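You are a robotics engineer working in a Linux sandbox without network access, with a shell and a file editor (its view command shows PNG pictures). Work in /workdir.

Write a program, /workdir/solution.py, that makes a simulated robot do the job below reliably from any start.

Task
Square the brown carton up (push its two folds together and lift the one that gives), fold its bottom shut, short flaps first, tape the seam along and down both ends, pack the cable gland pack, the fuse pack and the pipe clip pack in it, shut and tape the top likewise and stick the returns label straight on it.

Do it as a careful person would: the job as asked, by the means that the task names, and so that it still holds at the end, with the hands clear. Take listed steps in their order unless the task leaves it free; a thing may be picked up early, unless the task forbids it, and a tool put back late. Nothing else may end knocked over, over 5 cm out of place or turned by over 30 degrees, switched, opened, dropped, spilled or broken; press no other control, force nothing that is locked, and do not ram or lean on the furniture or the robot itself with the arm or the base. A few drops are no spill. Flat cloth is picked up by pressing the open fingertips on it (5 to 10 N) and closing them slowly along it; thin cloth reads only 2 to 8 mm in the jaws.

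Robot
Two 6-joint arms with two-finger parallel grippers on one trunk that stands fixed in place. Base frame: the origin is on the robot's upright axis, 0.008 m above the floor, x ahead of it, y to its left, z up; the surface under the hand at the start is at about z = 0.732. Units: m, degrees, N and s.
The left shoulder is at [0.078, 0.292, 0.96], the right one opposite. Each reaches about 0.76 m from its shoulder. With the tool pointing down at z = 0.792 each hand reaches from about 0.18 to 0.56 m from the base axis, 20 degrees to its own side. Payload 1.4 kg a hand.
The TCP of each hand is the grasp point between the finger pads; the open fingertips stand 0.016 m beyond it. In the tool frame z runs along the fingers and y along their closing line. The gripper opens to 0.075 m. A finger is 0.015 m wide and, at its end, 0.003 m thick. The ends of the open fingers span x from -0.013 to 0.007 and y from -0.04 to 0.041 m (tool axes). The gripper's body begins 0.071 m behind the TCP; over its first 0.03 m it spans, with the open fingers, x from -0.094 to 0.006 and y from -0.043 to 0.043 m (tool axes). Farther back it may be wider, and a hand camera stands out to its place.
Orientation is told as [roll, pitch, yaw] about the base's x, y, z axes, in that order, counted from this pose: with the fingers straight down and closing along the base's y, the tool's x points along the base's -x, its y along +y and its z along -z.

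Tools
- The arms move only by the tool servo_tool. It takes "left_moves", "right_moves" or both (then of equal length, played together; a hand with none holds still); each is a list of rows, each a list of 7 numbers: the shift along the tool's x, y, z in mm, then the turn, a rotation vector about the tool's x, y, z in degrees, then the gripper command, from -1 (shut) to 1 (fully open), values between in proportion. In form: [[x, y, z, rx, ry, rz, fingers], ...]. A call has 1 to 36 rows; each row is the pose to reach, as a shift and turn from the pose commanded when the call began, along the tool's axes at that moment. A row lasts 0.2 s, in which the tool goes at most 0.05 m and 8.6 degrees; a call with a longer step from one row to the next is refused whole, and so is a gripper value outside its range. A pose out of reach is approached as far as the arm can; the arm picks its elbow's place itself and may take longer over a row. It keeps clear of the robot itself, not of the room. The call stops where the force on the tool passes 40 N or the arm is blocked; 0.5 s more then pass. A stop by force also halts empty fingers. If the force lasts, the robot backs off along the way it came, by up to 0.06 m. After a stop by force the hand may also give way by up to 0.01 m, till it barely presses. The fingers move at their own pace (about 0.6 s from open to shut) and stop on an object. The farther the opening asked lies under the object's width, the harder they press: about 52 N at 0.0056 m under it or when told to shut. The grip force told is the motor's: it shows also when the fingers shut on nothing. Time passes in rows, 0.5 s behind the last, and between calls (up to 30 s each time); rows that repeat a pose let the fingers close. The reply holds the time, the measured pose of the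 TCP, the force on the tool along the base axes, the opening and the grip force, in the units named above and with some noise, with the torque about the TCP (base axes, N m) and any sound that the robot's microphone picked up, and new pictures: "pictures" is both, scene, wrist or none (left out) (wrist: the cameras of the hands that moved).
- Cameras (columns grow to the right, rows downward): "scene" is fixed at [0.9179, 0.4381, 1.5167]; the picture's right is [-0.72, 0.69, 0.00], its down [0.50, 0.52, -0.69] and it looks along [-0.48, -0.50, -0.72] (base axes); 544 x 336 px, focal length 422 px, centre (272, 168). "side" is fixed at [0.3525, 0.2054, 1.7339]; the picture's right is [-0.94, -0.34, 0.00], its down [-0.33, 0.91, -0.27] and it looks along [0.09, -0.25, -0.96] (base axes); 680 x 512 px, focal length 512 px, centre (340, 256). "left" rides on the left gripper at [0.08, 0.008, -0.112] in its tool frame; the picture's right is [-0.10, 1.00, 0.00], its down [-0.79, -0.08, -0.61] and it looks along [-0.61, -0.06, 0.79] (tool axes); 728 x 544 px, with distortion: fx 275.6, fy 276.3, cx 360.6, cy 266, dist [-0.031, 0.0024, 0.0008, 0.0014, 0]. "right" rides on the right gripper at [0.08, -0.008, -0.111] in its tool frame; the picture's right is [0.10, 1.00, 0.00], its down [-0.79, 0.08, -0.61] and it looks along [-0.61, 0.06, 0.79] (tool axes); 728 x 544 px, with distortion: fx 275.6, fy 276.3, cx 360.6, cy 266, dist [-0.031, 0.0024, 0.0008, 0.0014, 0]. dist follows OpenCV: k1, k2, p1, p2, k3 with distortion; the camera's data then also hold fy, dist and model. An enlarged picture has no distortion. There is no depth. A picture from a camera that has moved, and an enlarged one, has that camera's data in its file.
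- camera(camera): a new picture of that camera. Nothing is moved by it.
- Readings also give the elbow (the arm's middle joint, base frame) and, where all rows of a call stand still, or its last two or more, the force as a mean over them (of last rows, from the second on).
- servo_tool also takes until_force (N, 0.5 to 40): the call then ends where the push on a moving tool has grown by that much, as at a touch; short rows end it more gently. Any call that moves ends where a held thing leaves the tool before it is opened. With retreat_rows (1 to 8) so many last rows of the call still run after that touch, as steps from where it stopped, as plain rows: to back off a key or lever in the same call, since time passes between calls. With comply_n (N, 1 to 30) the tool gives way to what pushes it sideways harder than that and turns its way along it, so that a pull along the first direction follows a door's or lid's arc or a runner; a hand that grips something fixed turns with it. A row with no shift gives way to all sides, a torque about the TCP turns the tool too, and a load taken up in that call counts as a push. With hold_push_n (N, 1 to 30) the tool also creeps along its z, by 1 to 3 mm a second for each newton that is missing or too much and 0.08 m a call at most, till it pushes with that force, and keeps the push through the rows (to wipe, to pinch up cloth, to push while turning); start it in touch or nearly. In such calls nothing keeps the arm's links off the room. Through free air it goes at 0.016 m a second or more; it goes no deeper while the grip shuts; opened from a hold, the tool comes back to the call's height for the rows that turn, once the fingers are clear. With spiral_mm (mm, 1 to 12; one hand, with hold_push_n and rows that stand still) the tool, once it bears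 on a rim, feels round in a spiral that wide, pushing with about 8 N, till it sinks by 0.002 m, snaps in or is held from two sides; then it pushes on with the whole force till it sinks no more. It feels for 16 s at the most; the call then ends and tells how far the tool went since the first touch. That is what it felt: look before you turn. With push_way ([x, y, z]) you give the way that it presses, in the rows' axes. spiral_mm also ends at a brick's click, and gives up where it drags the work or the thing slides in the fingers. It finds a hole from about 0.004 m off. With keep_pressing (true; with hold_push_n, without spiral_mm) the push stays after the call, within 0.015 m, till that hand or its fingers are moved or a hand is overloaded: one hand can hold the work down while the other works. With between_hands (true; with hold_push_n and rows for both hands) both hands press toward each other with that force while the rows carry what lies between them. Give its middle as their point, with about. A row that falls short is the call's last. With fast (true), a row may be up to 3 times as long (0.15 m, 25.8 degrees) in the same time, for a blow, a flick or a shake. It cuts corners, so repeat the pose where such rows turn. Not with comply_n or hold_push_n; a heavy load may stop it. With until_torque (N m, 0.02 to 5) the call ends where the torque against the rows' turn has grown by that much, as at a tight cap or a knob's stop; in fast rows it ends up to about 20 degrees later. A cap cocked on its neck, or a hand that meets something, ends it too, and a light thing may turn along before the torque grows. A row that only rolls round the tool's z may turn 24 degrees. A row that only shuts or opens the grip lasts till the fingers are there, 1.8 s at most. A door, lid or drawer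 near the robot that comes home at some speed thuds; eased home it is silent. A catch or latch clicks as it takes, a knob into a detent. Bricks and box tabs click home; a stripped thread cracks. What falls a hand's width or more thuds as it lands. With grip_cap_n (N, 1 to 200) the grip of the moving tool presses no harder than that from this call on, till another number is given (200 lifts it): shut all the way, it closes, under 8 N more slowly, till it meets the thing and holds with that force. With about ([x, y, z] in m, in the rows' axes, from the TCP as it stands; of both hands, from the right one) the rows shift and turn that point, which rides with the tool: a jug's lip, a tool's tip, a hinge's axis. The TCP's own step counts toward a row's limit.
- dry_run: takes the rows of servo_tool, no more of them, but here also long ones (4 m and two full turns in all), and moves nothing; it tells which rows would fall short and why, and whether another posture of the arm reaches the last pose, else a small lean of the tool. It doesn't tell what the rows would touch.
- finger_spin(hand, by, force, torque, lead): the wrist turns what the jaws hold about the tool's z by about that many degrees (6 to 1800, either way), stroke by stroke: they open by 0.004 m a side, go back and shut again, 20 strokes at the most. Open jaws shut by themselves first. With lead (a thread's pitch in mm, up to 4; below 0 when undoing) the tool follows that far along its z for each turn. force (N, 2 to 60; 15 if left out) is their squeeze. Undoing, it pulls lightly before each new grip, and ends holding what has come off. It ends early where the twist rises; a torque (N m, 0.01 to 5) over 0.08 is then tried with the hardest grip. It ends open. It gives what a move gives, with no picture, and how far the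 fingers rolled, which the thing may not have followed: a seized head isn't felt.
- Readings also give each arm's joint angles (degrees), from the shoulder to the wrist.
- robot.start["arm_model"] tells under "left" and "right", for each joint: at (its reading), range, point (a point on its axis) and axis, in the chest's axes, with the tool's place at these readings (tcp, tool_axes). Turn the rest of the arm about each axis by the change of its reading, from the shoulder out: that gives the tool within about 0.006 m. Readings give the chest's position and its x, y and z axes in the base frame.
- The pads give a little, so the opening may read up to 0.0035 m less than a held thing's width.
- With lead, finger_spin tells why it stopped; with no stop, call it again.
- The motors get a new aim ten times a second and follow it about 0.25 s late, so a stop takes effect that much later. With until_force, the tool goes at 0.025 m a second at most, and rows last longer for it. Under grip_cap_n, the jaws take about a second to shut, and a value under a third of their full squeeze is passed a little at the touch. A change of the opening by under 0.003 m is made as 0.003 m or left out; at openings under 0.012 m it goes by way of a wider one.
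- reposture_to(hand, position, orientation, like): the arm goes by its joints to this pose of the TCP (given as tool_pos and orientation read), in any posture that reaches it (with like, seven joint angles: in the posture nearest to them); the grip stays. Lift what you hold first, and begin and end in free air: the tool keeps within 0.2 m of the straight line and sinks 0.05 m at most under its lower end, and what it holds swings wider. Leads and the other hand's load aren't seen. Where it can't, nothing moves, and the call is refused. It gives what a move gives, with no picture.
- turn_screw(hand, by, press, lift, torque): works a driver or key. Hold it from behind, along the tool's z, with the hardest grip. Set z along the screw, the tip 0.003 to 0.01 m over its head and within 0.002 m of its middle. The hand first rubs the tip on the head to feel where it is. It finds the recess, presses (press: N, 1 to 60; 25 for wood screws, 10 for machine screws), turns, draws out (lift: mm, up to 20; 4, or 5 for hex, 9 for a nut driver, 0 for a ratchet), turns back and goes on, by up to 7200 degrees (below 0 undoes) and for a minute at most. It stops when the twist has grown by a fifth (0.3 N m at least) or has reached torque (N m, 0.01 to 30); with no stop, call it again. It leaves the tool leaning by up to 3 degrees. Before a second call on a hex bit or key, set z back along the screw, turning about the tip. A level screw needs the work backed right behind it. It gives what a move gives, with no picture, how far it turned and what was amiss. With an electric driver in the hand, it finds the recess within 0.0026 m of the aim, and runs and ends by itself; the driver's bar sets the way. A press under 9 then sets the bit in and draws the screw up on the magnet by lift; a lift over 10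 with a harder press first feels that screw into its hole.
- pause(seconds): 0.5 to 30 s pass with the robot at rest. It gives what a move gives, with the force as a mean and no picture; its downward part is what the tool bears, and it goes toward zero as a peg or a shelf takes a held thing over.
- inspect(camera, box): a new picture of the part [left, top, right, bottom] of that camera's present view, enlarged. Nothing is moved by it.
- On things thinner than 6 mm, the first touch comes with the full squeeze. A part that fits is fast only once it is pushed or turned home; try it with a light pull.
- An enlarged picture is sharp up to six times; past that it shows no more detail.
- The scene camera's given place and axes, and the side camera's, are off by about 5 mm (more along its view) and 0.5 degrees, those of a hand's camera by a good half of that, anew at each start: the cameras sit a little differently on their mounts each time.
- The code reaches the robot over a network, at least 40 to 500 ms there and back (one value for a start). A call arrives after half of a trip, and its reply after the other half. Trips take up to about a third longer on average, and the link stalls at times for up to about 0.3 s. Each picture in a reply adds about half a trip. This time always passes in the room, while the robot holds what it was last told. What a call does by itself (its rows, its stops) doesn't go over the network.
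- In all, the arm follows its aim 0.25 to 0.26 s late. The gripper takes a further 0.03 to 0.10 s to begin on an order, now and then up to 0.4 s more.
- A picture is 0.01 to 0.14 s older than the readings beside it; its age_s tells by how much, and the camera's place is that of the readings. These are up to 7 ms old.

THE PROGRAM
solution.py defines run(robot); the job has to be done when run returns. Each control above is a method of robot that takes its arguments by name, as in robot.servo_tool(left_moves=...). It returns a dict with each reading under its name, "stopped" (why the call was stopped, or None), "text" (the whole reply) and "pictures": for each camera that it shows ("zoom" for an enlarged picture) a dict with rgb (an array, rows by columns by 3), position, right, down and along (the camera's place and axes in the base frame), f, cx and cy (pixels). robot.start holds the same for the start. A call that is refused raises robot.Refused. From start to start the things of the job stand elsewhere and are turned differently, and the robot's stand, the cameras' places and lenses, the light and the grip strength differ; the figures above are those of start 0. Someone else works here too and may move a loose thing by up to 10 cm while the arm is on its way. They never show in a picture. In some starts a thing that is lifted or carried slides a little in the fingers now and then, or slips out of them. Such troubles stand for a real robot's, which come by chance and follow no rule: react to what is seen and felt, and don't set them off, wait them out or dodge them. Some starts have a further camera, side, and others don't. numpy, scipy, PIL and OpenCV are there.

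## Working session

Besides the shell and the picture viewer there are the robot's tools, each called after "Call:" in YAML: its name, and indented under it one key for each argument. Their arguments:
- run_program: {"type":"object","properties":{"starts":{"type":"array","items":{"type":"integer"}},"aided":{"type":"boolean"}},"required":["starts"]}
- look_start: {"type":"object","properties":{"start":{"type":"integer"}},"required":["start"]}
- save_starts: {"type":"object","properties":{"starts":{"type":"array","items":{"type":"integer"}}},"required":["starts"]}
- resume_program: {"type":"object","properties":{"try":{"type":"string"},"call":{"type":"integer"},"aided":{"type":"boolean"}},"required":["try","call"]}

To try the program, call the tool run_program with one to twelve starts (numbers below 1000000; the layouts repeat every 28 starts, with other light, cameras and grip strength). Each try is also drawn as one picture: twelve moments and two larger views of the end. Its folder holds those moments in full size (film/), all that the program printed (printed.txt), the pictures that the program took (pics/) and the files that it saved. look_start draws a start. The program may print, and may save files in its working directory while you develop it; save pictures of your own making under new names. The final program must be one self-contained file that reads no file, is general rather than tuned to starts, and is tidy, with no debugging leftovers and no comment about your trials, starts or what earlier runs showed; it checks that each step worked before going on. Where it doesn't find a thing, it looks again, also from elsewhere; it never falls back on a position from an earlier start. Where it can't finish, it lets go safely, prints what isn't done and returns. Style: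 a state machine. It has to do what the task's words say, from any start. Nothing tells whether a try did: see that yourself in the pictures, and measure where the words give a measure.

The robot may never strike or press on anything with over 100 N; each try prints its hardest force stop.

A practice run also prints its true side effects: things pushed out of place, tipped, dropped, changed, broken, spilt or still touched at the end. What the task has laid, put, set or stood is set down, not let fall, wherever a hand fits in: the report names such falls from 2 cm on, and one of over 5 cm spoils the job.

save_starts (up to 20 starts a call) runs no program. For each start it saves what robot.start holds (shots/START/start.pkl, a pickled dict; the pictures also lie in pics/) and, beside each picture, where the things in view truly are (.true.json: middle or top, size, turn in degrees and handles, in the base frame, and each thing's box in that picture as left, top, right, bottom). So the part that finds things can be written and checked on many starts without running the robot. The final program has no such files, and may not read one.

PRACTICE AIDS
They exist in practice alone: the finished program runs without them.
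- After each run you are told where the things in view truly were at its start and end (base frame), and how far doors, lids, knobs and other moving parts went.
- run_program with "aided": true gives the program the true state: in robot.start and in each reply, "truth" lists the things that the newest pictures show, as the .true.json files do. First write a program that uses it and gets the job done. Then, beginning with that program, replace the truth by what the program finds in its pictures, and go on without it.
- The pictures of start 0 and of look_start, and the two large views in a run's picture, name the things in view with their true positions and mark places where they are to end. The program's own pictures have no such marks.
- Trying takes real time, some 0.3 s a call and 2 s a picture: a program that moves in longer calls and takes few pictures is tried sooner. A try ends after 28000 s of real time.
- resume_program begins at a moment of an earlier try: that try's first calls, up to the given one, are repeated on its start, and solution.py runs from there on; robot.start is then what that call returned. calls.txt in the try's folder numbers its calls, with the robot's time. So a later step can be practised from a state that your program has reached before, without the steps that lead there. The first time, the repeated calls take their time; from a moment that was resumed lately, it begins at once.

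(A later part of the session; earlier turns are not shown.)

```bash
cd /workdir && cat job0.py
```

```text
# ---------------------------------------------------------------- the job

LENS, AXIS, GAZE = np.array([0.08, 0, -0.112]), unit([-0.61, 0, 0.79]), unit([-0.36, 0, 0.93])
REST = np.array([0, -8, 98, 76, 90, 0.0])


class Looking:
    """Finding things, and the first two states of the job."""

    def __init__(self, robot):
        self.body = Body(robot)
        self.left, self.right = self.body.arms
        self.eyes = Eyes(self.body)
        self.room, self.done, self.setbacks, self.torn = Room(), set(), Counter(), False
        self.carton = self.work = self.home = self.park = None

    def lookouts(self, arm, point, distances, obstacles, steep=0.55, most=400):
        """Poses from which an arm's camera looks down at a point."""
        R = ATTITUDES[(ATTITUDES @ GAZE)[:, 2] < -steep]
        poses = np.concatenate([at(point, R, LENS + d * GAZE) for d in distances])
        poses = poses[ik(arm.sign, poses[:, 0])[0][:, 1] > -20]
        far = np.abs(ik(arm.sign, poses[:, 0])[0] - arm.q).mean(1)
        other = self.body.other(arm)
        return Options(arm, poses, [obstacles + [Balls(other.balls(other.q))]], arm.gap, far / most * 10, most, touch=False)

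    def rest(self, arm, obstacles, swing=0):
        self.body.travel(arm, fk(arm.sign, REST + [swing, 0, 0, 0, 0, 0])[0], obstacles, 0)

    def withdraw(self, arm):
        """An arm stops pressing, draws back and goes to rest."""
        self.body.go(arm, [arm.goal, way_out(arm)], speed=0.06)
        self.rest(arm, self.obstacles())

    def survey(self):
        """Finds the flat carton and the leaflet roughly."""
        room, eyes = self.room, self.eyes
        air = [Block(pose((0.5, 0, room.z)), (2, 3, 0.24))]
        for swing in (10, -25):
            for arm in self.body.arms[::-1]:
                self.rest(arm, air, swing)
            views = {camera: eyes.view(camera) for camera in eyes.tones}
            for view in views.values():
                view.balance()
            found = [thing.candidates(list(views.values()), room.z, thing.region) for thing in (room.flat, room.leaflet)]
            if all(some and some[0][0] > 0.2 for some in found):
                room.flat.T, room.leaflet.T = (place(some[0][1], room.z) for some in found)
                eyes.tones = {camera: view.balance(app(room.flat.T, cuboid((0.3, 0.18, 0)))) for camera, view in views.items()}
                return self.measure
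        raise Setback('the carton is not to be seen')

    def measure(self):
        """Calibrates arms and cameras on the flat carton and finds everything else in the same pictures."""
        room, body, eyes = self.room, self.body, self.eyes
        middle = room.flat.T[:3, 3]
        air = [Block(pose((0.5, 0, room.z)), (2, 3, 0.19)),
               Block(room.leaflet.T @ SLANT, (0.48, 0.14, 0.36), (0, 0.04, 0.17))]
        shots = [Shot(camera, pose(), eyes.view(camera)) for camera in eyes.fixed]
        for arm in body.arms:
            options = self.lookouts(arm, middle, (0.28, 0.34, 0.41), air, most=4000)
            poses = options.poses[options.cost < options.cost.min() + 0.9, 0]
            q, chosen = ik(arm.sign, poses)[0], [0]
            while len(chosen) < 9:
                chosen.append(cdist(q / q.std(0), q[chosen] / q.std(0)).min(1).argmax())
            while chosen:
                with suppress(Setback):
                    body.travel(arm, poses[chosen.pop(np.abs(q[chosen] - arm.q).max(1).argmin())], air, 0)
                    shots.append(Shot(arm.name, arm.told, eyes.view(arm.name)))
            for swing in (15, -20):
                self.rest(arm, air, swing)
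                shots.append(Shot(arm.name, arm.told, eyes.view(arm.name)))
        errors, mounts, x = calibrate(shots, room.flat.pieces, [*middle[:2], heading(room.flat.T[:, 0]), room.z])
        for arm in body.arms:
            arm.calibrate(*errors[arm.name])
        eyes.mounts = mounts
        views, room.z = [shot.view for shot in shots], x[3]

        def slots(T):
            points = np.array([[(x, y, 0.012) for x in np.linspace(-0.039, -0.031, 9)] for y in (-0.11, -0.08, 0.08, 0.11)])
            readings = [view.read('light', app(T, points)) for view in views]
            return np.mean(np.concatenate([np.ptp(light, axis=1)[seen.all(1)] for light, seen in readings]))

        room.flat.T = max((place(x + [0, 0, turn, 0], room.z) for turn in (0, 180)), key=slots)
        room.find_edge(views)
        room.leaflet.find(views, room.z, 0.2)
        for thing in [room.gun, room.label] + room.packs:
            if not thing.find(views, room.z, 0.4):
                self.seek(thing, air)
        return self.arrange

    def seek(self, thing, obstacles):
        """Looks from ever new places: where a thing was last, then all over its part of the table."""
        arm, views = self.right if thing is self.room.gun else self.left, []
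        points = [] if thing.T is None else [app(thing.T, thing.middle)] * 2
        points += [app(self.room.edge, (x, arm.sign * y, 0)) for x, y in ((0.22, 0.35), (0.15, 0.4), (0.35, 0.3), (0.25, 0.55), (0.2, 0.1))]
        for point in points:
            with suppress(Setback):
                options = self.lookouts(arm, point, (0.3, 0.38, 0.47), obstacles, 0.7)
                lenses = options.poses[:, 0, :3] @ [*LENS, 1]
                known = sum(3 * np.exp(-np.linalg.norm(lenses - view.T[:3, 3], axis=1) / 0.1) for view in views)
                self.body.travel(arm, options.poses[(options.cost + known).argmin(), 0], obstacles, 0)
                views += self.unscreened([self.eyes.view(arm.name)], point)
                if thing.find(views if thing.fallen else views[-3:], self.room.z):
                    return
        raise Setback('the %s is not to be seen' % thing.name)

    def glances(self, point, radius):
        """Views of a place from the fixed cameras and from the hands that face it and press on nothing."""
        views = self.eyes.close_ups(point, radius)
        for arm in self.body.arms:
            if unit(point - app(arm.T, LENS)) @ arm.T[:3, :3] @ AXIS > cos(55) and not arm.force.any():
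                views.append(self.eyes.view(arm.name))
        return views

    def unscreened(self, views, point):
        """Hides the carton in those views in which it stands before a point."""
        for view in views:
            if self.carton and apart(view.T, self.carton.B)[0] < apart(view.T, pose(point))[0]:
                view.hidden |= view.mask(self.carton.pieces())
        return views

    def sight(self, thing):
        """Looks where a thing is now. Returns whether it is where it was before."""
        was, middle = thing.T, app(thing.T, thing.middle)
        if not thing.find(self.unscreened(self.glances(middle, 0.13 + thing.size.max() / 2), middle), self.room.z):
            self.seek(thing, self.obstacles())
        distance, angle = apart(was, thing.T)
        return distance < 0.015 and angle < 10

    def aim_at(self, arm, thing):
        """Where a thing is for the hand that is about to take it, which its own camera tells best. None if it has been moved."""
        if thing.fallen:
            return thing.T
        share, T = thing.refine([self.eyes.view(arm.name)], thing.T[2, 3], spot_of(thing.T), 0.01)
        if share > 0.65 and np.less(apart(T, thing.T), [0.018, 10]).all():
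            return T
        return thing.T if self.sight(thing) else None

    def obstacles(self, *without):
        return self.room.around(*without) + (self.carton.blocks() if self.carton else [self.room.flat.block()])

    def glimpse(self, loose=()):
        """Looks at the carton from where the cameras are. Returns whether it was made out."""
        views, best = self.glances(self.carton.B[:3, 3], 0.27), 0
        for carton in [self.carton] + [self.carton.at(B) for B in self.carton.others]:
            share = carton.find(views, loose)
            score = share and share + carton.agreement(views)
            if score > best + 0.04:
                best, self.carton = score, carton
        if best:
            self.carton.others, self.carton.sprung = [], False
        return best > 0

    def locate(self, loose=()):
        """Finds where the opened carton is, how square, and how its loose flaps stand."""
        for arm in [None] + [arm for arm in self.body.arms if not arm.force.any() and not arm.weight]:
            if arm:
                self.look_at(arm, self.carton.B[:3, 3], (0.3, 0.36, 0.43))
            if self.glimpse(loose):
                return self.carton.B
        raise Setback('the carton is not as it should be')

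    def fetch(self, arm, thing, planner):
        """Lifts a thing as the planner says, and returns where that has it go. If it slides in the fingers it is taken anew,
        and once also if it cannot be seen there."""
        body, load, unseen = self.body, thing.load, 0
        for _ in range(7):
            taken, held, spot = planner()
            body.travel(arm, backed(thing.T @ taken), self.obstacles(), load.gap)
            seen = self.aim_at(arm, thing)
            if seen is None:
                continue
            T = seen @ taken
            body.travel(arm, backed(T, 0.05), self.obstacles(), load.gap)
            body.settle(arm)
            body.go(arm, T, speed=0.06)
            if np.linalg.norm(arm.error()) < 0.012:
                if not self.ease(arm):
                    body.settle(arm, tries=1)
                if abs(body.grip(arm, 0, load.force) - load.width) < 0.003 + 0.1 * load.width + 0.006 * thing.fallen:
                    thing.held = held
                    body.go(thing.burden(arm, held), shifted(T, 0.018 * Z), speed=0.08)
                    slid = self.feel(arm, thing)
                    unseen += slid is None
                    if unseen > 1 if slid is None else slid < load.slack:
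                        return spot
                    if thing.held is not None:
                        body.go(arm, shifted(arm.goal, (thing.T - arm.T @ inv(thing.held))[2, 3] * Z), speed=0.05)
            self.release(arm, thing)
            self.sight(thing)
        raise Setback('the %s cannot be taken' % thing.name)

    def put(self, arm, thing, spot):
        """Carries what an arm holds to a spot, sets it down and lets go of it."""
        body = self.body
        body.travel(arm, shifted(spot @ thing.held, 0.025 * Z), self.obstacles())
        self.check_hold(arm, thing)
        body.go(arm, shifted(spot @ thing.held, 0.012 * Z), speed=0.1)
        body.settle(arm)
        body.go(arm, shifted(spot @ thing.held, -0.001 * Z), speed=0.04)
        self.release(arm, thing)
        thing.T = spot
        self.sight(thing)

    def bring(self, ways):
        """Takes the arms to their waypoints through free air, the left one first."""
        obstacles = self.obstacles()
        if self.left in ways and self.left.clearance(ik(1, ways[self.left].T)[0], [Balls(self.right.balls(self.right.q))]) < 0.05:
            self.rest(self.right, obstacles, 10)
        for arm, way in ways.items():
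            self.body.travel(arm, way.T, obstacles, way.gap)

    def slide(self, arms, thing, path, points, around, force=6):
        """Fingertips press on top of a thing, at points of it, and lead it along a path, if it is still where that begins."""
        body = self.body
        plans = dict(zip(arms, plan_slide(arms, path, points, around)))
        above = {arm: Way(shifted(plan.poses[0], 0.03 * Z), gap=0) for arm, plan in plans.items()}
        self.bring(above)
        if self.aim_at(arms[0], thing) is None:
            return
        self.bring(above)
        body.move(**{arm.name: [plan.poses[0], Way(plan.poses[0], -force * Z)] for arm, plan in plans.items()}, speed=0.05)
        body.move(**{arm.name: [Way(T, force * (0.75 * unit(T[:3, 3] - S[:3, 3]) - Z)) for S, T in zip(plan.poses, plan.poses[1:])]
                     for arm, plan in plans.items()}, speed=0.06)
        ends = {arm.name: shifted(arm.goal, arm.error()) for arm in arms}
        body.move(**{name: [Way(T, -4 * Z), T, shifted(T, 0.04 * Z)] for name, T in ends.items()}, speed=0.1)
        thing.T = path[-1]

    def draw(self, arms, thing, points, force):
        path, arm = plan_draw(arms, self.room, thing, points, self.obstacles(thing))
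        self.slide([arm], thing, path, [points], self.obstacles(thing), force)
        self.rest(arm, self.obstacles())

    def put_aside(self, pack, claimed):
        """Moves a pack to within easy reach of the left hand and off the claimed points. One that lies too far for
        that hand is first handed over by the right one, or drawn nearer."""
        left, right = self.body.arms

        def plan(arm, claim=()):
            return plan_aside(arm, left, self.room, pack, self.work, list(claim), self.obstacles(pack))

        def can_carry(arm):
            with suppress(Setback):
                return in_reach(arm, pack, pack_holds(pack), self.obstacles(pack)) and plan(arm)

        for _ in range(4):
            if can_carry(left):
                break
            self.rest(left, self.obstacles())
            if can_carry(right):
                self.put(right, pack, self.fetch(right, pack, lambda: plan(right)))
                self.rest(right, self.obstacles())
            else:
                self.draw([left, right], pack, pack.size * [(0, 0, 1), (0.3, 0, 1), (-0.3, 0, 1)], 6)
                self.look_at(left, pack.T[:3, 3], (0.25, 0.33))
                self.sight(pack)
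        self.put(left, pack, self.fetch(left, pack, lambda: plan(left, [Balls(np.insert(claimed, 3, 0.01, 1))])))

    def feel(self, arm, thing):
        """Looks how a thing lies in the hand, if it is still there. Returns how far it has slid, or None if that does not show."""
        was, thing.held = thing.held, None
        arm.carry()
        if not arm.gap > 0.01 > arm.order:
            if app(arm.T, TIP)[2] > self.room.z + 0.05:
                thing.T, thing.fallen = place(spot_of(arm.T @ inv(was)), self.room.z), True
            return np.inf
        seen = thing.find_hold(self.eyes.view(arm.name), arm.T, was)
        thing.held = was if seen is None else seen
        thing.burden(arm, thing.held)
        return None if seen is None else apart(was, seen)[0]

    def prod(self, arm, plan, moved=bool):
        """A fingertip makes one stroke, unless its aim is found to have moved on the way there."""
        self.rest(self.body.other(arm), self.obstacles(), -20)
        self.body.travel(arm, plan.poses[0], self.obstacles(), 0)
        if not moved():
            self.body.settle(arm)
            self.body.go(arm, [*plan.poses[1:], plan.poses[0]], speed=0.04)
            self.rest(arm, self.obstacles())

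    def ease(self, arm):
        """An arm that has come down on something sooner than expected stops leaning on it. Returns whether it had."""
        leans = arm.push()[2] < -7 and arm.error()[2] > 0.0015
        if leans:
            self.body.go(arm, shifted(arm.goal, arm.error()[2] * Z), speed=0.06)
        return leans

    def release(self, arm, thing):
        arm.carry()
        thing.held = None
        self.body.go(arm, shifted(arm.goal, max(0, arm.error()[2] - 0.001) * Z))
        self.body.grip(arm, thing.load.gap)
        self.body.clear(arm)
        back = backed(arm.goal)
        self.body.go(arm, [back, shifted(back, max(0, self.room.z + thing.size[2] + 0.02 - app(back, TIP)[2]) * Z)], speed=0.1)
        self.body.clear(arm)

    def moved(self):
        """Whether the carton is seen to have been moved since the last look."""
        was = self.carton.B
        return self.glimpse() and apart(was, self.carton.B)[0] > 0.007

    def look_at(self, arm, point, distances, steep=0.55):
        obstacles = self.obstacles()
        self.body.travel(arm, self.lookouts(arm, point, distances, obstacles, steep).best().poses[0], obstacles)

    def stand_by(self, arm, blocks):
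        """An arm goes to rest as near to the work as it can without being in the way of these blocks."""
        swing = next((swing for swing in (10, 0, -10, -20, -30) if arm.clearance(REST + [swing, 0, 0, 0, 0, 0], blocks, 0) > 0.06), -40)
        self.rest(arm, self.obstacles(), swing)

    def check_hold(self, arm, thing):
        self.feel(arm, thing)
        if thing.held is None:
            raise Setback('the %s has slipped from the hand' % thing.name)
```

```bash
cd /workdir && W=220 S='s/wall [0-9]* //' ./lg 185_486 415 640 " settle " | head -120
```

```text
  416 fetch l 460,380,756 e 1,-1,1 F 3,2,-4 g 75 # bbf=90 lbf=90 @507,-83,795 y-41 t90 
  417 grip l 462,381,756 e 2,-0,1 F 1,1,-1 g 53 # bbf=90 lbf=90 @507,-83,795 y-41 t90 
  418 fetch l 440,361,777 e -0,-0,-0 F -1,-0,1 g 53 # bbf=90 lbf=90 @507,-83,795 y-41 t90 
~ 419 hold ('-2,0,2', '0,0,0', '438,359,776') ('441,357,779', 1)
= 419 stow_pack 833s bbf=90 lbf=90 @507,-83,795 y-41 t90
  420 travel r 299,-260,1021 e -4,-3,-1 F -0,0,1 g 0 # bbf=90 lbf=90 rbf=90 @507,-83,795 y-41 t90 
  421 travel l 552,-106,971 e -1,-1,-4 F 0,-0,-0 g 53 # bbf=90 fbf=90 rbf=90 @507,-83,795 y-41 t90 
~ 422 hold ('0,0,-0', '0,0,0', '552,-107,971') ('553,-106,974', 23)
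~ 425 carton 0.9410569105691057 3 tape 0.00 503,-84,794 y-41.7 c92 0,0,0,0 # bbf=90 fbf=90 rbf=90 @507,-83,795 y-41 t90
  426 stow_pack l 553,-107,973 e -0,-1,-2 F 0,-0,-0 g 53 # bbf=90 fbf=90 rbf=90 @507,-83,795 y-41 t90 
  429 stow_pack l 556,-108,900 e 2,-2,10 F -0,-0,-0 g 53 # bbf=90 fbf=90 rbf=90 @507,-83,795 y-41 t90 
  431 stow_pack l 553,-105,821 e -1,1,-1 F -0,-0,1 g 53 # bbf=90 fbf=90 lbf=90 rbf=90 @507,-83,795 y-41 t90 
  433 stow_pack l 562,-95,775 e -2,0,-2 F 2,-1,-3 g 53 # bbf=90 fbf=90 lbf=90 rbf=90 @507,-83,795 y-41 t90 
  434 stow_pack l 586,-114,772 e -2,0,-2 F 2,-1,-2 g 53 # bbf=90 fbf=90 lbf=90 rbf=90 @507,-83,795 y-41 t90 
  435 grip l 587,-114,772 e -1,-0,-1 F 2,-1,-2 g 61 # bbf=90 fbf=90 lbf=90 rbf=90 @507,-83,795 y-41 t90 
!STOP 436 stopped in row 3 (left hand): the held thing left the tool; the commanded pose is now the measured one
  437 stow_pack l 574,-126,967 e -2,1,-10 F -1,1,1 g 61 # bbf=90 fbf=90 rbf=90 @507,-84,795 y-41 t90 
  439 travel l 290,384,1022 e -3,-1,0 F -0,-0,-0 g 0 # bbf=90 lbf=90 rbf=90 @507,-84,795 y-41 t90 
  441 travel r 501,-159,967 e 1,0,-0 F 0,-0,1 g 0 # bbf=90 fbf=90 rbf=90 @507,-84,795 y-41 t90 
= 442 take_pack 878s bbf=90 fbf=90 rbf=90 @507,-84,795 y-41 t90
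~ 445 carton 0.8934624697336562 3 tape 0.00 504,-84,794 y-41.7 c92 0,0,0,0 # bbf=90 fbf=90 rbf=90 @507,-84,795 y-41 t90
  446 travel l 531,296,793 e -2,1,-1 F 2,-1,-2 g 74 # bbf=90 fbf=90 rbf=90 @507,-84,795 y-41 t90 
  448 travel l 540,290,783 e -0,2,-1 F 2,-1,-2 g 74 # bbf=90 fbf=90 rbf=90 @507,-84,795 y-41 t90 
  449 fetch l 571,265,752 e 1,1,0 F 1,-1,-1 g 74 # bbf=90 fbf=90 rbf=90 @507,-84,795 y-41 t90 
  450 grip l 573,265,752 e 3,1,0 F 2,-1,-2 g 49 # bbf=90 fbf=90 rbf=90 @507,-84,795 y-41 t90 
  451 fetch l 551,281,773 e 0,0,-2 F -0,0,1 g 49 # bbf=90 fbf=90 rbf=90 @507,-84,795 y-41 t90 
~ 452 hold ('-1,0,1', '0,0,0', '549,282,772') ('551,283,776', 1)
= 452 stow_pack 892s bbf=90 fbf=90 rbf=90 @507,-84,795 y-41 t90
  453 travel r 300,-257,1021 e -4,-0,-1 F -0,-0,0 g 0 # bbf=90 fbf=90 lbf=90 @507,-84,795 y-41 t90 
!STOP 454 stopped in row 6 (left hand): the held thing left the tool; the commanded pose is now the measured one
!SETBACK 455 an arm has been stopped ['stow_pack:2583', 'travel:464', 'go:452', 'move:399', 'play:2878', 'play:445']
stow_pack: an arm has been stopped
  456 come_away l 607,133,911 e 1,0,1 F 1,-0,-1 g 0 | r 300,-258,1021 e -4,-1,-1 F -0,-0,0 g 0 # fbf=90 lbf=90 @507,-84,795 y-41 t90 
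  458 travel l 305,301,1022 e -2,1,-0 F -0,0,0 g 0 # bbf=90 lbf=90 rbf=90 @507,-84,795 y-41 t90 
  460 travel r 302,-301,1022 e -5,-1,0 F 0,-0,-0 g 0 # bbf=90 lbf=90 @507,-84,795 y-41 t90 
  461 travel l 289,385,1021 e -3,0,-1 F -0,-0,1 g 0 # bbf=90 lbf=90 @507,-84,795 y-41 t90 
  462 travel r 502,-162,970 e 3,-2,2 F 1,1,-1 g 0 # bbf=90 fbf=90 rbf=90 @507,-84,795 y-41 t90 
  464 travel l 409,202,1003 e 0,1,-1 F 1,-1,-2 g 0 # bbf=90 fbf=90 rbf=90 @507,-84,795 y-41 t90 
~ 465 pipe clip pack False 1 share 0.73 False ('641,130,792', 141.0) 0,0,100 57
  466 travel l 526,169,884 e 1,0,0 F 1,-0,-1 g 0 # bbf=90 fbf=90 rbf=90 @507,-84,795 y-41 t90 
~ 467 pipe clip pack False 2 share 0.73 False ('641,130,792', 141.0) 0,0,100 57
  468 travel l 510,104,879 e -0,2,-0 F -0,-0,-1 g 0 # fbf=90 lbf=90 rbf=90 @507,-84,795 y-41 t90 
~ 469 pipe clip pack True 3 share 0.37 ('636,126', 152) ('641,130,792', 141.0) 0,0,100 57
= 469 take_pack 917s fbf=90 lbf=90 rbf=90 @507,-84,795 y-41 t90
~ 472 carton 0.7432762836185819 3 tape 0.00 504,-84,794 y-41.5 c92 0,0,0,0 # fbf=90 lbf=90 rbf=90 @507,-84,795 y-41 t90
  473 travel l 618,138,793 e -0,2,-1 F 2,-1,-3 g 75 # fbf=90 rbf=90 @507,-84,795 y-41 t90 
~ 478 pipe clip pack False 4 share 0.29 False ('641,130,792', 141.0)
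  479 travel l 550,167,882 e -3,1,-2 F -1,0,2 g 31 # bbf=90 rbf=90 @507,-84,795 y-41 t90 
~ 480 pipe clip pack True 1 share 0.65 ('649,125', 149) ('641,130,792', 141.0)
  481 travel l 637,134,789 e -0,3,1 F 3,-2,-4 g 75 # bbf=90 fbf=90 rbf=90 @507,-84,795 y-41 t90 
  483 fetch l 670,112,756 e -0,0,0 F 1,-0,-2 g 75 # bbf=90 fbf=90 rbf=90 @507,-84,795 y-41 t90 
  484 grip l 670,111,756 e -1,-0,-0 F 2,-1,-2 g 47 # bbf=90 fbf=90 rbf=90 @507,-84,795 y-41 t90 
  485 fetch l 646,126,771 e -2,1,-8 F -2,0,2 g 47 # bbf=90 fbf=90 rbf=90 @507,-84,795 y-41 t90 
~ 486 hold ('15,0,3', '0,0,0', '653,122,785') ('642,133,803', 56)
  487 fetch l 659,119,778 e 4,-2,9 F 3,-1,-4 g 47 # bbf=90 fbf=90 rbf=90 @507,-84,795 y-41 t90 
  488 release l 671,111,757 e 1,-0,-1 F -1,0,1 g 47 # bbf=90 fbf=90 rbf=90 @507,-84,795 y-41 t90 
  489 grip l 671,111,757 e 1,-0,-1 F -1,0,1 g 75 # bbf=90 fbf=90 rbf=90 @507,-84,795 y-41 t90 
  490 release l 631,135,797 e 0,-1,-3 F -2,1,3 g 75 # bbf=90 fbf=90 rbf=90 @507,-84,795 y-41 t90 
~ 494 pipe clip pack False 4 share 0.31 False ('644,132,792', 148.0)
!SOUND 495 ['crack']
  495 travel l 561,165,876 e -4,-0,-8 F -1,1,4 g 35 # bbf=90 rbf=90 @507,-84,795 y-41 t90 
~ 496 pipe clip pack True 1 share 0.56 ('628,131', 14) ('572,160,864', -157.0)
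  497 travel l 606,134,795 e -1,1,2 F 1,-0,-0 g 74 # fbf=90 lbf=90 @507,-84,795 y-41 t90 
~ 502 pipe clip pack False 4 share 0.54 False ('599,167,761', -162.0)
  503 travel l 536,136,884 e -2,-1,-2 F -1,1,3 g 0 # bbf=90 lbf=90 rbf=90 @507,-84,795 y-41 t90 
~ 504 pipe clip pack True 1 share 0.57 ('594,173', 18) ('599,167,761', -162.0)
  505 travel l 572,167,793 e -2,1,-1 F -0,0,1 g 75 # fbf=90 lbf=90 @507,-84,795 y-41 t90 
~ 510 pipe clip pack False 4 share 0.47 False ('599,167,761', -162.0)
  511 travel l 498,176,879 e -6,-2,-7 F -2,2,4 g 0 # bbf=90 lbf=90 rbf=90 @507,-84,795 y-41 t90 
~ 512 pipe clip pack True 1 share 0.62 ('594,173', 18) ('599,167,761', -162.0)
  513 travel l 583,169,787 e 1,0,-1 F -1,-0,2 g 75 # fbf=90 lbf=90 @507,-84,795 y-41 t90 
  514 fetch l 620,178,759 e 1,-2,3 F 2,0,-2 g 75 # bbf=90 fbf=90 rbf=90 @507,-84,795 y-41 t90 
  516 grip l 619,180,755 e -0,-0,-0 F 1,0,-1 g 36 # bbf=90 fbf=90 rbf=90 @507,-84,795 y-41 t90 
  517 release l 619,180,755 e -0,-0,-0 F 1,0,-1 g 36 # bbf=90 fbf=90 rbf=90 @507,-84,795 y-41 t90 
  518 grip l 618,180,755 e -1,0,-1 F 1,0,-1 g 75 # bbf=90 fbf=90 rbf=90 @507,-84,795 y-41 t90 
  519 release l 572,167,795 e -3,1,-5 F -1,0,2 g 75 # fbf=90 lbf=90 @507,-84,795 y-41 t90 
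~ 523 pipe clip pack False 4 share 0.54 False ('597,171,761', -162.0)
  524 travel l 514,165,891 e -3,-0,-3 F -1,0,3 g 0 # bbf=90 lbf=90 rbf=90 @507,-84,795 y-41 t90 
~ 525 pipe clip pack False 1 share 0.47 False ('597,171,761', -162.0)
  526 travel l 542,224,893 e -1,-1,-3 F -0,0,1 g 0 # bbf=90 fbf=90 rbf=90 @507,-84,795 y-41 t90 
~ 527 pipe clip pack False 2 share 0.46 False ('597,171,761', -162.0)
  528 travel l 415,264,985 e 2,1,0 F -0,0,1 g 0 # bbf=90 fbf=90 rbf=90 @507,-84,795 y-41 t90 
~ 529 pipe clip pack False 3 share 0.44 False ('597,171,761', -162.0)
  530 travel l 290,92,972 e -1,2,-2 F -0,0,1 g 0 # bbf=90 fbf=90 rbf=90 @507,-84,795 y-41 t90 
~ 531 pipe clip pack True 3 share 0.51 ('595,177', 18) ('597,171,761', -162.0)
  532 travel l 577,170,797 e 1,-1,3 F 2,-0,-2 g 75 # fbf=90 lbf=90 @507,-84,795 y-41 t90 
~ 537 pipe clip pack False 4 share 0.43 False ('597,171,761', -162.0)
  538 travel l 516,169,892 e -2,-1,-2 F -1,0,3 g 0 # bbf=90 fbf=90 rbf=90 @507,-84,795 y-41 t90 
~ 539 pipe clip pack False 1 share 0.52 False ('597,171,761', -162.0)
  540 travel l 542,229,893 e -2,-1,-3 F 0,0,0 g 0 # bbf=90 fbf=90 rbf=90 @507,-84,795 y-41 t90 
~ 541 pipe clip pack False 2 share 0.47 False ('597,171,761', -162.0)
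  542 travel l 415,263,984 e 2,-0,-1 F -1,0,1 g 0 # bbf=90 fbf=90 rbf=90 @507,-84,795 y-41 t90 
~ 543 pipe clip pack True 3 share 0.58 ('595,178', 18) ('597,171,761', -162.0)
  544 travel l 584,174,791 e 2,1,3 F -1,-0,1 g 75 # fbf=90 rbf=90 @507,-84,795 y-41 t90 
  546 fetch l 618,184,756 e -1,-2,0 F 2,0,-2 g 75 # bbf=90 fbf=90 rbf=90 @507,-84,795 y-41 t90 
  547 grip l 621,182,757 e 2,-3,1 F 1,0,-2 g 36 # bbf=90 fbf=90 rbf=90 @507,-84,795 y-41 t90 
  548 release l 621,182,757 e 2,-3,1 F 1,0,-2 g 36 # bbf=90 fbf=90 rbf=90 @507,-84,795 y-41 t90 
  549 grip l 621,182,757 e 2,-3,1 F 1,0,-2 g 75 # bbf=90 fbf=90 rbf=90 @507,-84,795 y-41 t90 
  550 release l 572,173,796 e -3,1,-4 F -2,-0,3 g 75 # fbf=90 lbf=90 @507,-84,795 y-41 t90 
~ 554 pipe clip pack False 4 share 0.52 False ('598,172,761', -162.0)
  555 travel l 514,169,892 e -3,-1,-2 F -1,0,3 g 0 # bbf=90 lbf=90 rbf=90 @507,-84,795 y-41 t90 
~ 556 pipe clip pack False 1 share 0.47 False ('598,172,761', -162.0)
  557 travel l 541,229,893 e -3,-2,-3 F 0,0,1 g 0 # bbf=90 fbf=90 rbf=90 @507,-84,795 y-41 t90 
~ 558 pipe clip pack False 2 share 0.43 False ('598,172,761', -162.0)
  559 travel l 413,263,987 e 0,0,2 F 1,0,-0 g 0 # bbf=90 fbf=90 rbf=90 @507,-84,795 y-41 t90 
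~ 560 pipe clip pack False 3 share 0.44 False ('598,172,761', -162.0)
  561 travel l 291,93,972 e -0,2,-2 F -0,-0,1 g 0 # bbf=90 fbf=90 rbf=90 @507,-84,795 y-41 t90 
~ 562 pipe clip pack True 3 share 0.58 ('595,179', 18) ('598,172,761', -162.0)
  563 travel l 577,172,796 e 1,-1,2 F 2,-0,-1 g 75 # fbf=90 lbf=90 @507,-84,795 y-41 t90 
~ 568 pipe clip pack False 4 share 0.43 False ('598,172,761', -162.0)
  569 travel l 516,172,892 e -2,0,-2 F -1,0,3 g 0 # bbf=90 fbf=90 rbf=90 @507,-84,795 y-41 t90 
~ 570 pipe clip pack False 1 share 0.45 False ('598,172,761', -162.0)
  571 travel l 552,231,897 e 1,-1,-2 F -0,0,1 g 0 # bbf=90 fbf=90 rbf=90 @507,-84,795 y-41 t90 
~ 572 pipe clip pack False 2 share 0.42 False ('598,172,761', -162.0)
  573 travel l 415,263,986 e 2,0,1 F -0,0,1 g 0 # bbf=90 fbf=90 rbf=90 @507,-84,795 y-41 t90 
~ 574 pipe clip pack True 3 share 0.56 ('596,179', 18) ('598,172,761', -162.0)
  575 travel l 585,176,790 e 1,1,2 F -0,-0,1 g 75 # fbf=90 rbf=90 @507,-84,795 y-41 t90 
  578 fetch l 619,184,756 e -1,-2,1 F 2,0,-3 g 75 # bbf=90 fbf=90 rbf=90 @507,-84,795 y-41 t90 
  580 grip l 624,185,758 e 4,-1,2 F 1,0,-2 g 36 # bbf=90 fbf=90 rbf=90 @507,-84,795 y-41 t90 
  581 release l 624,185,758 e 4,-2,1 F 1,0,-1 g 36 # bbf=90 fbf=90 rbf=90 @507,-84,795 y-41 t90 
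```

```bash
cd /workdir && sed -n '/^class Arm/,$p' core.py
```

```text
class Arm:
    """One soft arm. Its joints and its foot lie a little off what is told of them, and commands lead
    the wanted pose by what load and friction take away."""

    def __init__(self, name, reply):
        self.name, self.sign = name, 1 if name == 'left' else -1
        self.offset, self.shift = np.zeros(6), np.zeros(3)
        self.read(reply)
        self.order, self.adrift = self.gap, False
        self.carry()
        self.halted()

    def read(self, reply):
        self.told = pose(reply[self.name + '_tool_pos'], rpy(*reply[self.name + '_orientation']))
        self.T = self.truly(self.told)
        self.q = ik(self.sign, self.T)[0]
        self.gap, self.joints = reply[self.name + '_finger_gap'], reply[self.name + '_joint angles']

    def truly(self, told):
        return shifted(fk(self.sign, ik(self.sign, told)[0] + self.offset)[0], self.shift)

    def as_told(self, T):
        return fk(self.sign, ik(self.sign, shifted(T, -self.shift))[0] - self.offset)[0]

    def calibrate(self, offset, shift):
        goal, self.offset, self.shift = self.as_told(self.goal), offset, shift
        self.T, self.goal = self.truly(self.told), self.truly(goal)
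        self.q = ik(self.sign, self.T)[0]

    def leeway(self, T):
        """How far poses are inside the arm's limits, in degrees or millimetres of reach."""
        q, slack = ik(self.sign, pose(-self.shift) @ T)
        return np.minimum(np.minimum(q - self.offset - JOINT_LOW, JOINT_HIGH + self.offset - q).min(-1), slack * 1000 - 3)

    def halted(self):
        self.command, self.goal = self.told, self.T
        self.force, self.lead, self.trim = np.zeros(3), np.zeros(6), np.zeros(6)

    def carry(self, weight=0.0, middle=TIP, contact=TIP, balls=()):
        """Tells the arm what it holds: its weight, middle, working point and shape, in tool axes."""
        self.weight, self.middle, self.contact, self.load = weight, middle, contact, np.reshape(balls, (-1, 4))

    def balls(self, q, gap=None):
        """The balls that enclose the arm and its load at these joint angles."""
        finger = FINGER_BALLS + [0, (self.gap if gap is None else gap) / 2, 0, 0]
        local = np.vstack([finger, finger * [1, -1, 1, 1], HAND_BALLS, self.load])
        T, joints, axes = fk(self.sign, q)
        hand = np.swapaxes(T[..., :3, :3] @ local[:, :3].T, -1, -2) + T[..., None, :3, 3]
        elbow, cuff, wrist = joints[..., 2, :], joints[..., 3, :], joints[..., 4, :]
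        crook = elbow + 0.24 * cross(cuff - elbow, axes[..., 2, :])
        links = [wrist + d * self.sign * axes[..., 4, :] for d in (0.035, 0.065)]
        links += [cuff + t * (crook - cuff) for t in np.linspace(0, 1, 6)] + [elbow]
        middles = np.concatenate([hand, np.stack(links, -2)], -2)
        radii = np.concatenate([local[:, 3], [0.046, 0.046, 0.046, 0.048, 0.052, 0.06, 0.068, 0.068, 0.06]])
        return np.concatenate([middles, np.broadcast_to(radii[:, None], middles.shape[:-1] + (1,))], -1)

    def clearance(self, q, obstacles, gap=None):
        balls = self.balls(q, gap)
        return np.min([(o.distance(balls[..., :3]) - balls[..., 3]).min(-1) for o in obstacles], 0)

    def route(self, T, obstacles, other, gap, margin=0.025):
        """Poses that lead the arm to T past the obstacles and the other arm when joined in joint space, or None.
        The robot itself judges its arms as they are commanded."""
        obstacles, judged = obstacles + [Balls(other.balls(other.q))], TRUNK + [Balls(other.balls(ik(other.sign, other.command)[0]))]

        def clearance(q):
            return np.minimum(self.clearance(q, obstacles, gap), self.clearance(q - self.offset, judged, gap))

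        ends = np.array([ik(self.sign, self.goal)[0], ik(self.sign, T)[0]])
        room = np.minimum(clearance(ends) - 0.003, margin)

        def free(a, b):
            q = np.linspace(a, b, int(np.abs(b - a).max() / 2.5) + 2)
            need = np.minimum((room + 0.0006 * np.abs(q[:, None] - ends).max(-1)).min(1), margin)
            return (clearance(q) >= need).all()

        if free(*ends):
            return [T]
        rng = np.random.default_rng(0)
        trees, weight = ([[ends[0]]], [[ends[1]]]), np.array([1, 1, 0.8, 0.5, 0.4, 0.2])
        for i in range(1500):
            spread = (8 + i / 15) / np.sqrt(weight)
            q = np.clip(rng.normal(ends[0] + rng.random() * (ends[1] - ends[0]), spread), JOINT_LOW + 8, JOINT_HIGH - 8)
            if q[2] < 25 or np.abs(ik(self.sign, fk(self.sign, q)[0])[0] - q).max() > 1 or not free(q, q):
                continue
            joined = []
            for tree in trees:
                near = sorted(tree, key=lambda path: np.linalg.norm((path[-1] - q) * weight))[:3]
                path = next((path for path in near if free(path[-1], q)), None)
                if path is not None:
                    tree.append(path + [q])
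                    joined.append(path)
            if len(joined) == 2:
                path, at, poses = joined[0] + [q] + joined[1][::-1], 0, []
                while at < len(path) - 1:
                    at = next(k for k in range(len(path) - 1, at, -1) if k == at + 1 or free(path[at], path[k]))
                    poses.append(fk(self.sign, path[at])[0])
                return poses
        return None

    def levers(self, q, point):
        """Motion of a point of the tool per radian of each joint."""
        T, points, axes = fk(self.sign, q)
        return cross(axes, (T[..., :3, :] @ [*point, 1])[..., None, :] - points)

    def pressing(self, poses, force):
        """Where the tool is commanded to when its fingertips exert a force in these poses."""
        q = ik(self.sign, poses)[0]
        return fk(self.sign, q + np.degrees(self.levers(q, TIP) @ force / STIFFNESS))[0]

    def step(self, T, force):
        """Moves the goal on to T and returns the command that brings the tool there."""
        q = ik(self.sign, T)[0]
        change = q - ik(self.sign, self.goal)[0]
        self.lead = np.clip(self.lead + change / 0.4, -1, 1)
        self.trim = self.trim * np.exp(-np.abs(change).max() / 25)
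        self.goal, self.force = T, force
        torque = self.levers(q, self.contact) @ force + self.levers(q, self.middle) @ (self.weight * Z)
        return self.limited(self.as_told(fk(self.sign, q + np.degrees(torque / STIFFNESS) + self.lead * DEAD_BAND + self.trim)[0]))

    def limited(self, command):
        return fk(self.sign, np.clip(ik(self.sign, command, LEAST_BEND)[0], JOINT_LOW - 1, JOINT_HIGH + 1))[0]

    def error(self):
        """Where the contact point is, less where it is meant to be."""
        return app(self.T, self.contact) - app(self.goal, self.contact)

    def correct(self, blocked=()):
        """Works the remaining error into the next command, except along blocked directions."""
        goal = shifted(self.goal, sum((d * (d @ self.error()) for d in blocked), np.zeros(3)))
        miss = ik(self.sign, goal)[0] - self.q
        off = np.abs(miss) > 0.12
        self.trim = np.clip(self.trim + 0.8 * miss * off, -MOST_TRIM, MOST_TRIM)
        self.lead = np.where(off & (miss * self.lead < 0), 0.5 * np.sign(miss), self.lead)

    def resistance(self, direction):
        """The force that the contact point meets along a direction, reckoned from how far it lags."""
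        levers = self.levers(self.q, self.contact)
        give = levers.T / STIFFNESS @ levers @ direction
        return self.force @ direction - give @ self.error() / (give @ give)

    def push(self):
        """The force that the contact point exerts, reckoned from how far the joints are bent."""
        torque = STIFFNESS * np.radians(ik(self.sign, self.command)[0] - ik(self.sign, self.told)[0])
        torque -= self.levers(self.q, self.middle) @ (self.weight * Z)
        trust = 1 / (STIFFNESS * (DEAD_BAND + 0.1))
        return np.linalg.lstsq(self.levers(self.q, self.contact) * trust[:, None], torque * trust, rcond=None)[0]


class Body:
    """Both arms."""

    def __init__(self, robot):
        self.robot, self.heard, self.trail = robot, '', []
        self.left, self.right = self.arms = Arm('left', robot.start), Arm('right', robot.start)

    def take(self, reply):
        for arm in self.arms:
            arm.read(reply)
        self.heard += ' '.join(re.findall('heard: (.*)', reply['text']))
        return reply

    def move(self, left=None, right=None, speed=0.2, rest=0, by_joints=False, **options):
        """Leads the arms through waypoints together."""
        ways = {}
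        for arm, way in ((self.left, left), (self.right, right)):
            if way is not None:
                ways[arm] = [w if isinstance(w, Way) else Way(w) for w in (way if isinstance(way, list) else [way])]
        rows = []
        for i in range(max(map(len, ways.values()))):
            legs = {arm: (Way(arm.goal, arm.force, arm.order), way[min(i, len(way) - 1)]) for arm, way in ways.items()}
            count = max(self.rows_for(arm, a.T, b.T, speed, by_joints) for arm, (a, b) in legs.items())
            self.trail.append({arm: None if by_joints else Way(arm.goal, gap=arm.order) for arm in ways})
            for t in np.arange(1, count + 1) / count:
                rows.append({})
                for arm, (a, b) in legs.items():
                    if by_joints:
                        T = fk(arm.sign, (1 - t) * ik(arm.sign, a.T)[0] + t * ik(arm.sign, b.T)[0])[0]
                    else:
                        T = blend(a.T, b.T, t)
                    arm.order = a.gap if b.gap is None else b.gap if by_joints else (1 - t) * a.gap + t * b.gap
                    rows[-1][arm] = arm.step(T, (1 - t) * a.force + t * b.force), arm.order
        self.play(rows + rows[-1:] * rest, options)

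    @staticmethod
    def rows_for(arm, A, B, speed, by_joints):
        length, angle = apart(A, B)
        if by_joints:
            angle = max(angle, np.abs(ik(arm.sign, A)[0] - ik(arm.sign, B)[0]).max())
        return max(1, int(np.ceil(max(length / (0.2 * speed), angle / min(8.3, 3 + 25 * speed)))))

    def play(self, rows, options):
        """Sends rows of commands. A stop makes both arms slack, so one that only holds still is told its command
        again. Something that slides out of a hand which carries nothing is no reason to stop."""
        moving, through, self.heard, patience = list(rows[0]), True, '', len(rows) + 2
        while rows:
            batch, last = [], {arm: arm.command for arm in rows[0]}
            for row in rows:
                parts = max(self.rows_for(arm, last[arm], T, 0.24, False) for arm, (T, _) in row.items())
                batch += [{arm: (blend(last[arm], T, (k + 1) / parts), gap) for arm, (T, gap) in row.items()}
                          for k in range(parts)]
                last = {arm: T for arm, (T, _) in row.items()}
            moves = {}
            for arm in last:
                steps = [(inv(arm.command) @ row[arm][0], row[arm][1]) for row in batch[:36]]
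                moves[arm.name + '_moves'] = [
                    [*(1000 * D[:3, 3]).tolist(), *rotvec(D[:3, :3]).tolist(), min(1.0, float(2 * gap / OPEN - 1))]
                    for D, gap in steps]
                arm.command = batch[:36][-1][arm][0]
            resting = {arm: arm.told for arm in self.arms if arm not in last}
            reply = self.take(self.robot.servo_tool(**moves, **options))
            stop, rows = reply['stopped'], batch[36:]
            if stop:
                still = {arm: (arm.command, arm.order) for arm in self.arms if arm not in moving and through and patience}
                for arm in self.arms:
                    arm.command, arm.adrift = resting.get(arm, arm.told), True
                through &= 'left the tool' in stop and not any(arm.weight and arm.name + ' hand' in stop for arm in self.arms)
                rows, patience = [still] * bool(still), patience - 1
                if through and patience > 0:
                    rows = [{**still, **row} for row in batch[int(re.search(r'\d+|$', stop).group() or 36):] or batch[-1:]]
            elif 'out of reach' in reply['text']:
                for arm in last:
                    arm.halted()
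                    self.anchor(arm)
                raise Setback('an arm has fallen short')
        if not through:
            for arm in moving:
                arm.halted()
            raise Setback('an arm has been stopped')

    def clear(self, *arms):
        """Notes that these arms are in free air."""
        self.trail.append(dict.fromkeys(arms))

    def go(self, arm, way, **options):
        self.move(**{arm.name: way}, **options)

    def other(self, arm):
        return self.right if arm is self.left else self.left

    def travel(self, arm, T, obstacles, gap=None):
        """Takes an arm to T through free air."""
        poses = arm.route(T, obstacles, self.other(arm), max(arm.gap, gap or 0))
        if poses is None:
            raise Setback('no free way for the %s arm' % arm.name)
        if arm.adrift:
            self.anchor(arm)
        self.go(arm, [Way(P, gap=gap) for P in poses], by_joints=True)

    def settle(self, *arms, within=0.002, blocked=(), tries=3):
        """Corrects the arms until their contact points are where they are meant to be. Returns whether they are."""
        for left in range(tries, -1, -1):
            off = [arm for arm in arms if
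                   np.linalg.norm(arm.error() - sum((d * (d @ arm.error()) for d in blocked), np.zeros(3))) > within]
            if not off or not left:
                return not off
            for arm in off:
                arm.correct(blocked)
            self.move(**{arm.name: Way(arm.goal, arm.force) for arm in off})

    def grip(self, arm, gap, cap=200):
        self.go(arm, Way(arm.goal, arm.force, gap), rest=7, grip_cap_n=cap)
        return arm.gap

    def wait(self, seconds):
        self.take(self.robot.pause(seconds=seconds))

    def anchor(self, arm):
        """Rows count from an arm's last command. When a call has ended early that is in doubt, so it is given one outright."""
        T, arm.adrift = arm.limited(arm.told), True
        angles = Rotation.from_matrix(T[:3, :3] @ DOWN).as_euler('xyz', degrees=True)
        with suppress(self.robot.Refused):
            self.take(self.robot.reposture_to(hand=arm.name, position=T[:3, 3].tolist(), orientation=angles.tolist(), like=list(arm.joints)))
            arm.command, arm.adrift = T, False
```

```bash
cd /workdir && cat job9.py; grep -n "Load" *.py | grep -v "^solution\|^old" | head
```

```text
# The states in their order. A setback sends the job back to the first one of its line.
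STAGES = [('survey', 'measure'), ('arrange', 'square'), ('stand',), ('turn_gun',), ('fold_short_flaps',), ('fold_long_flaps',),
          ('take_gun', 'cover', 'start_tape', 'finish_tape'), ('park_gun',), ('turn_over',), ('turn',), ('take_pack', 'stow_pack'),
          ('return_gun',), ('take_label', 'lay_label', 'press_label', 'check_label')]
TASKS = ['square the carton', 'fold the bottom', 'tape the bottom', 'pack the cable gland pack', 'pack the fuse pack',
         'pack the pipe clip pack', 'fold the top', 'tape the top', 'put the tape gun back', 'stick the label on straight']
MOST_ENTRIES, MOST_SETBACKS = 24, 8


class Job(Labelling):
    """The state machine. Each state is a method that returns the next one."""

    def run(self, state):
        entries, setbacks = Counter(), self.setbacks
        while state:
            name = state.__name__
            entries[name] += 1
            first = next(stage[0] for stage in STAGES if name in stage)
            if name == first:
                self.body.clear(*self.body.arms)
            try:
                if entries[name] > MOST_ENTRIES:
                    raise Setback('this step is not getting anywhere')
                state = self.enter(state)
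            except Exception as setback:
                print('%s: %s' % (name, setback))
                setbacks[name] += 1
                go_on = self.recover() and setbacks[name] < MOST_SETBACKS
                state = go_on and getattr(self, first)
        left = [task for task in TASKS if task not in self.done]
        print('Not done: %s.' % ', '.join(left) if left else 'The job is done.')

    def enter(self, state):
        return state()

    def recover(self):
        """Returns whether the hands could be brought clear."""
        for _ in range(3):
            try:
                self.come_away()
                return True
            except Exception as setback:
                print('recover: %s' % setback)
        return False

    def come_away(self):
        """Both hands stop pressing, put back what they hold and go to rest. What they have lost is looked for."""
        body, room = self.body, self.room
        if self.work is None:
            return
        if self.carton:
            self.carton.sprung = True
        body.move(*(arm.goal for arm in body.arms))
        held = {getattr(self, thing.holder): thing for thing in [room.gun] + room.packs if thing.held is not None}
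        for arm in [arm for arm in held if arm.gap < 0.01]:
            self.feel(arm, held.pop(arm))
        self.retrace()
        for arm, thing in held.items():
            self.put(arm, thing, thing.T)
        for thing in [room.gun] + room.packs:
            if thing.fallen and not (thing in room.packs and self.carton and self.inside(thing)):
                self.set_right(thing)
            thing.fallen = False

    def set_right(self, thing):
        """Finds a thing that has fallen and brings it to lie as it did. The gun may also have rolled out of reach."""
        for _ in range(9):
            self.seek(thing, self.obstacles())
            up = thing.T[2, 2].round()
            if not up:
                self.lay_flat(thing)
            elif thing is self.room.gun and not in_reach(self.right, thing, moving_holds(up), self.room.around(thing), 4 + up):
                self.draw([self.right], thing, [HUB.mean(0) * [1, 1, up > 0]], 10)
            elif up < 0:
                self.put(self.right, thing, self.fetch(self.right, thing, lambda: plan_roll(self.right, self.room, self.work)))
            else:
                return
        raise Setback('the %s cannot be set right' % thing.name)

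    def lay_flat(self, thing):
        """Pushes over a thing that stands on edge. A gun that has no room to fall is taken as it stands, if the hand gets at it."""
        around, way = self.obstacles(thing), None
        if thing is self.room.gun and spacing(thing.T, ROLL - 0.09 * Z, around[1:]) < 0:
            with suppress(Setback):
                way = plan_park(self.right, self.room, self.work)
        if way:
            self.turn_gun()
        else:
            plan, arm = plan_topple(self.body.arms, self.room, thing, around)
            self.prod(arm, plan)

    def retrace(self):
        """The hands go back the way they came since they were last in free air, and grasp nothing. From there the empty ones go to rest."""
        body, busy = self.body, list(self.body.arms)
        trail, body.trail = body.trail, []
        try:
            while busy and trail:
                for arm in [arm for arm in busy if trail[-1].get(arm, 0) is None or arm.clearance(arm.q, self.obstacles()) > 0.015]:
                    if arm.order:
                        arm.carry()
                    if not arm.weight:
                        self.rest(arm, self.obstacles())
                    busy.remove(arm)
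                ways = {arm.name: Way(way.T, gap=max(way.gap, arm.order)) for arm, way in trail.pop().items() if arm in busy}
                if ways:
                    body.move(**ways, speed=0.08)
        finally:
            body.trail = trail
            body.clear(*(arm for arm in body.arms if arm not in busy))


def run(robot):
    job = Job(robot)
    job.run(job.survey)
room.py:156:Load = namedtuple('Load', 'weight middle contact balls width gap force slack')
room.py:157:GUN = Load(4.3, [0, -0.01, 0.029], ROLLER,
room.py:167:    return Load(1.0, radius * Z, radius * Z, np.array(balls), size[1], OPEN, 25, 0.012)
```

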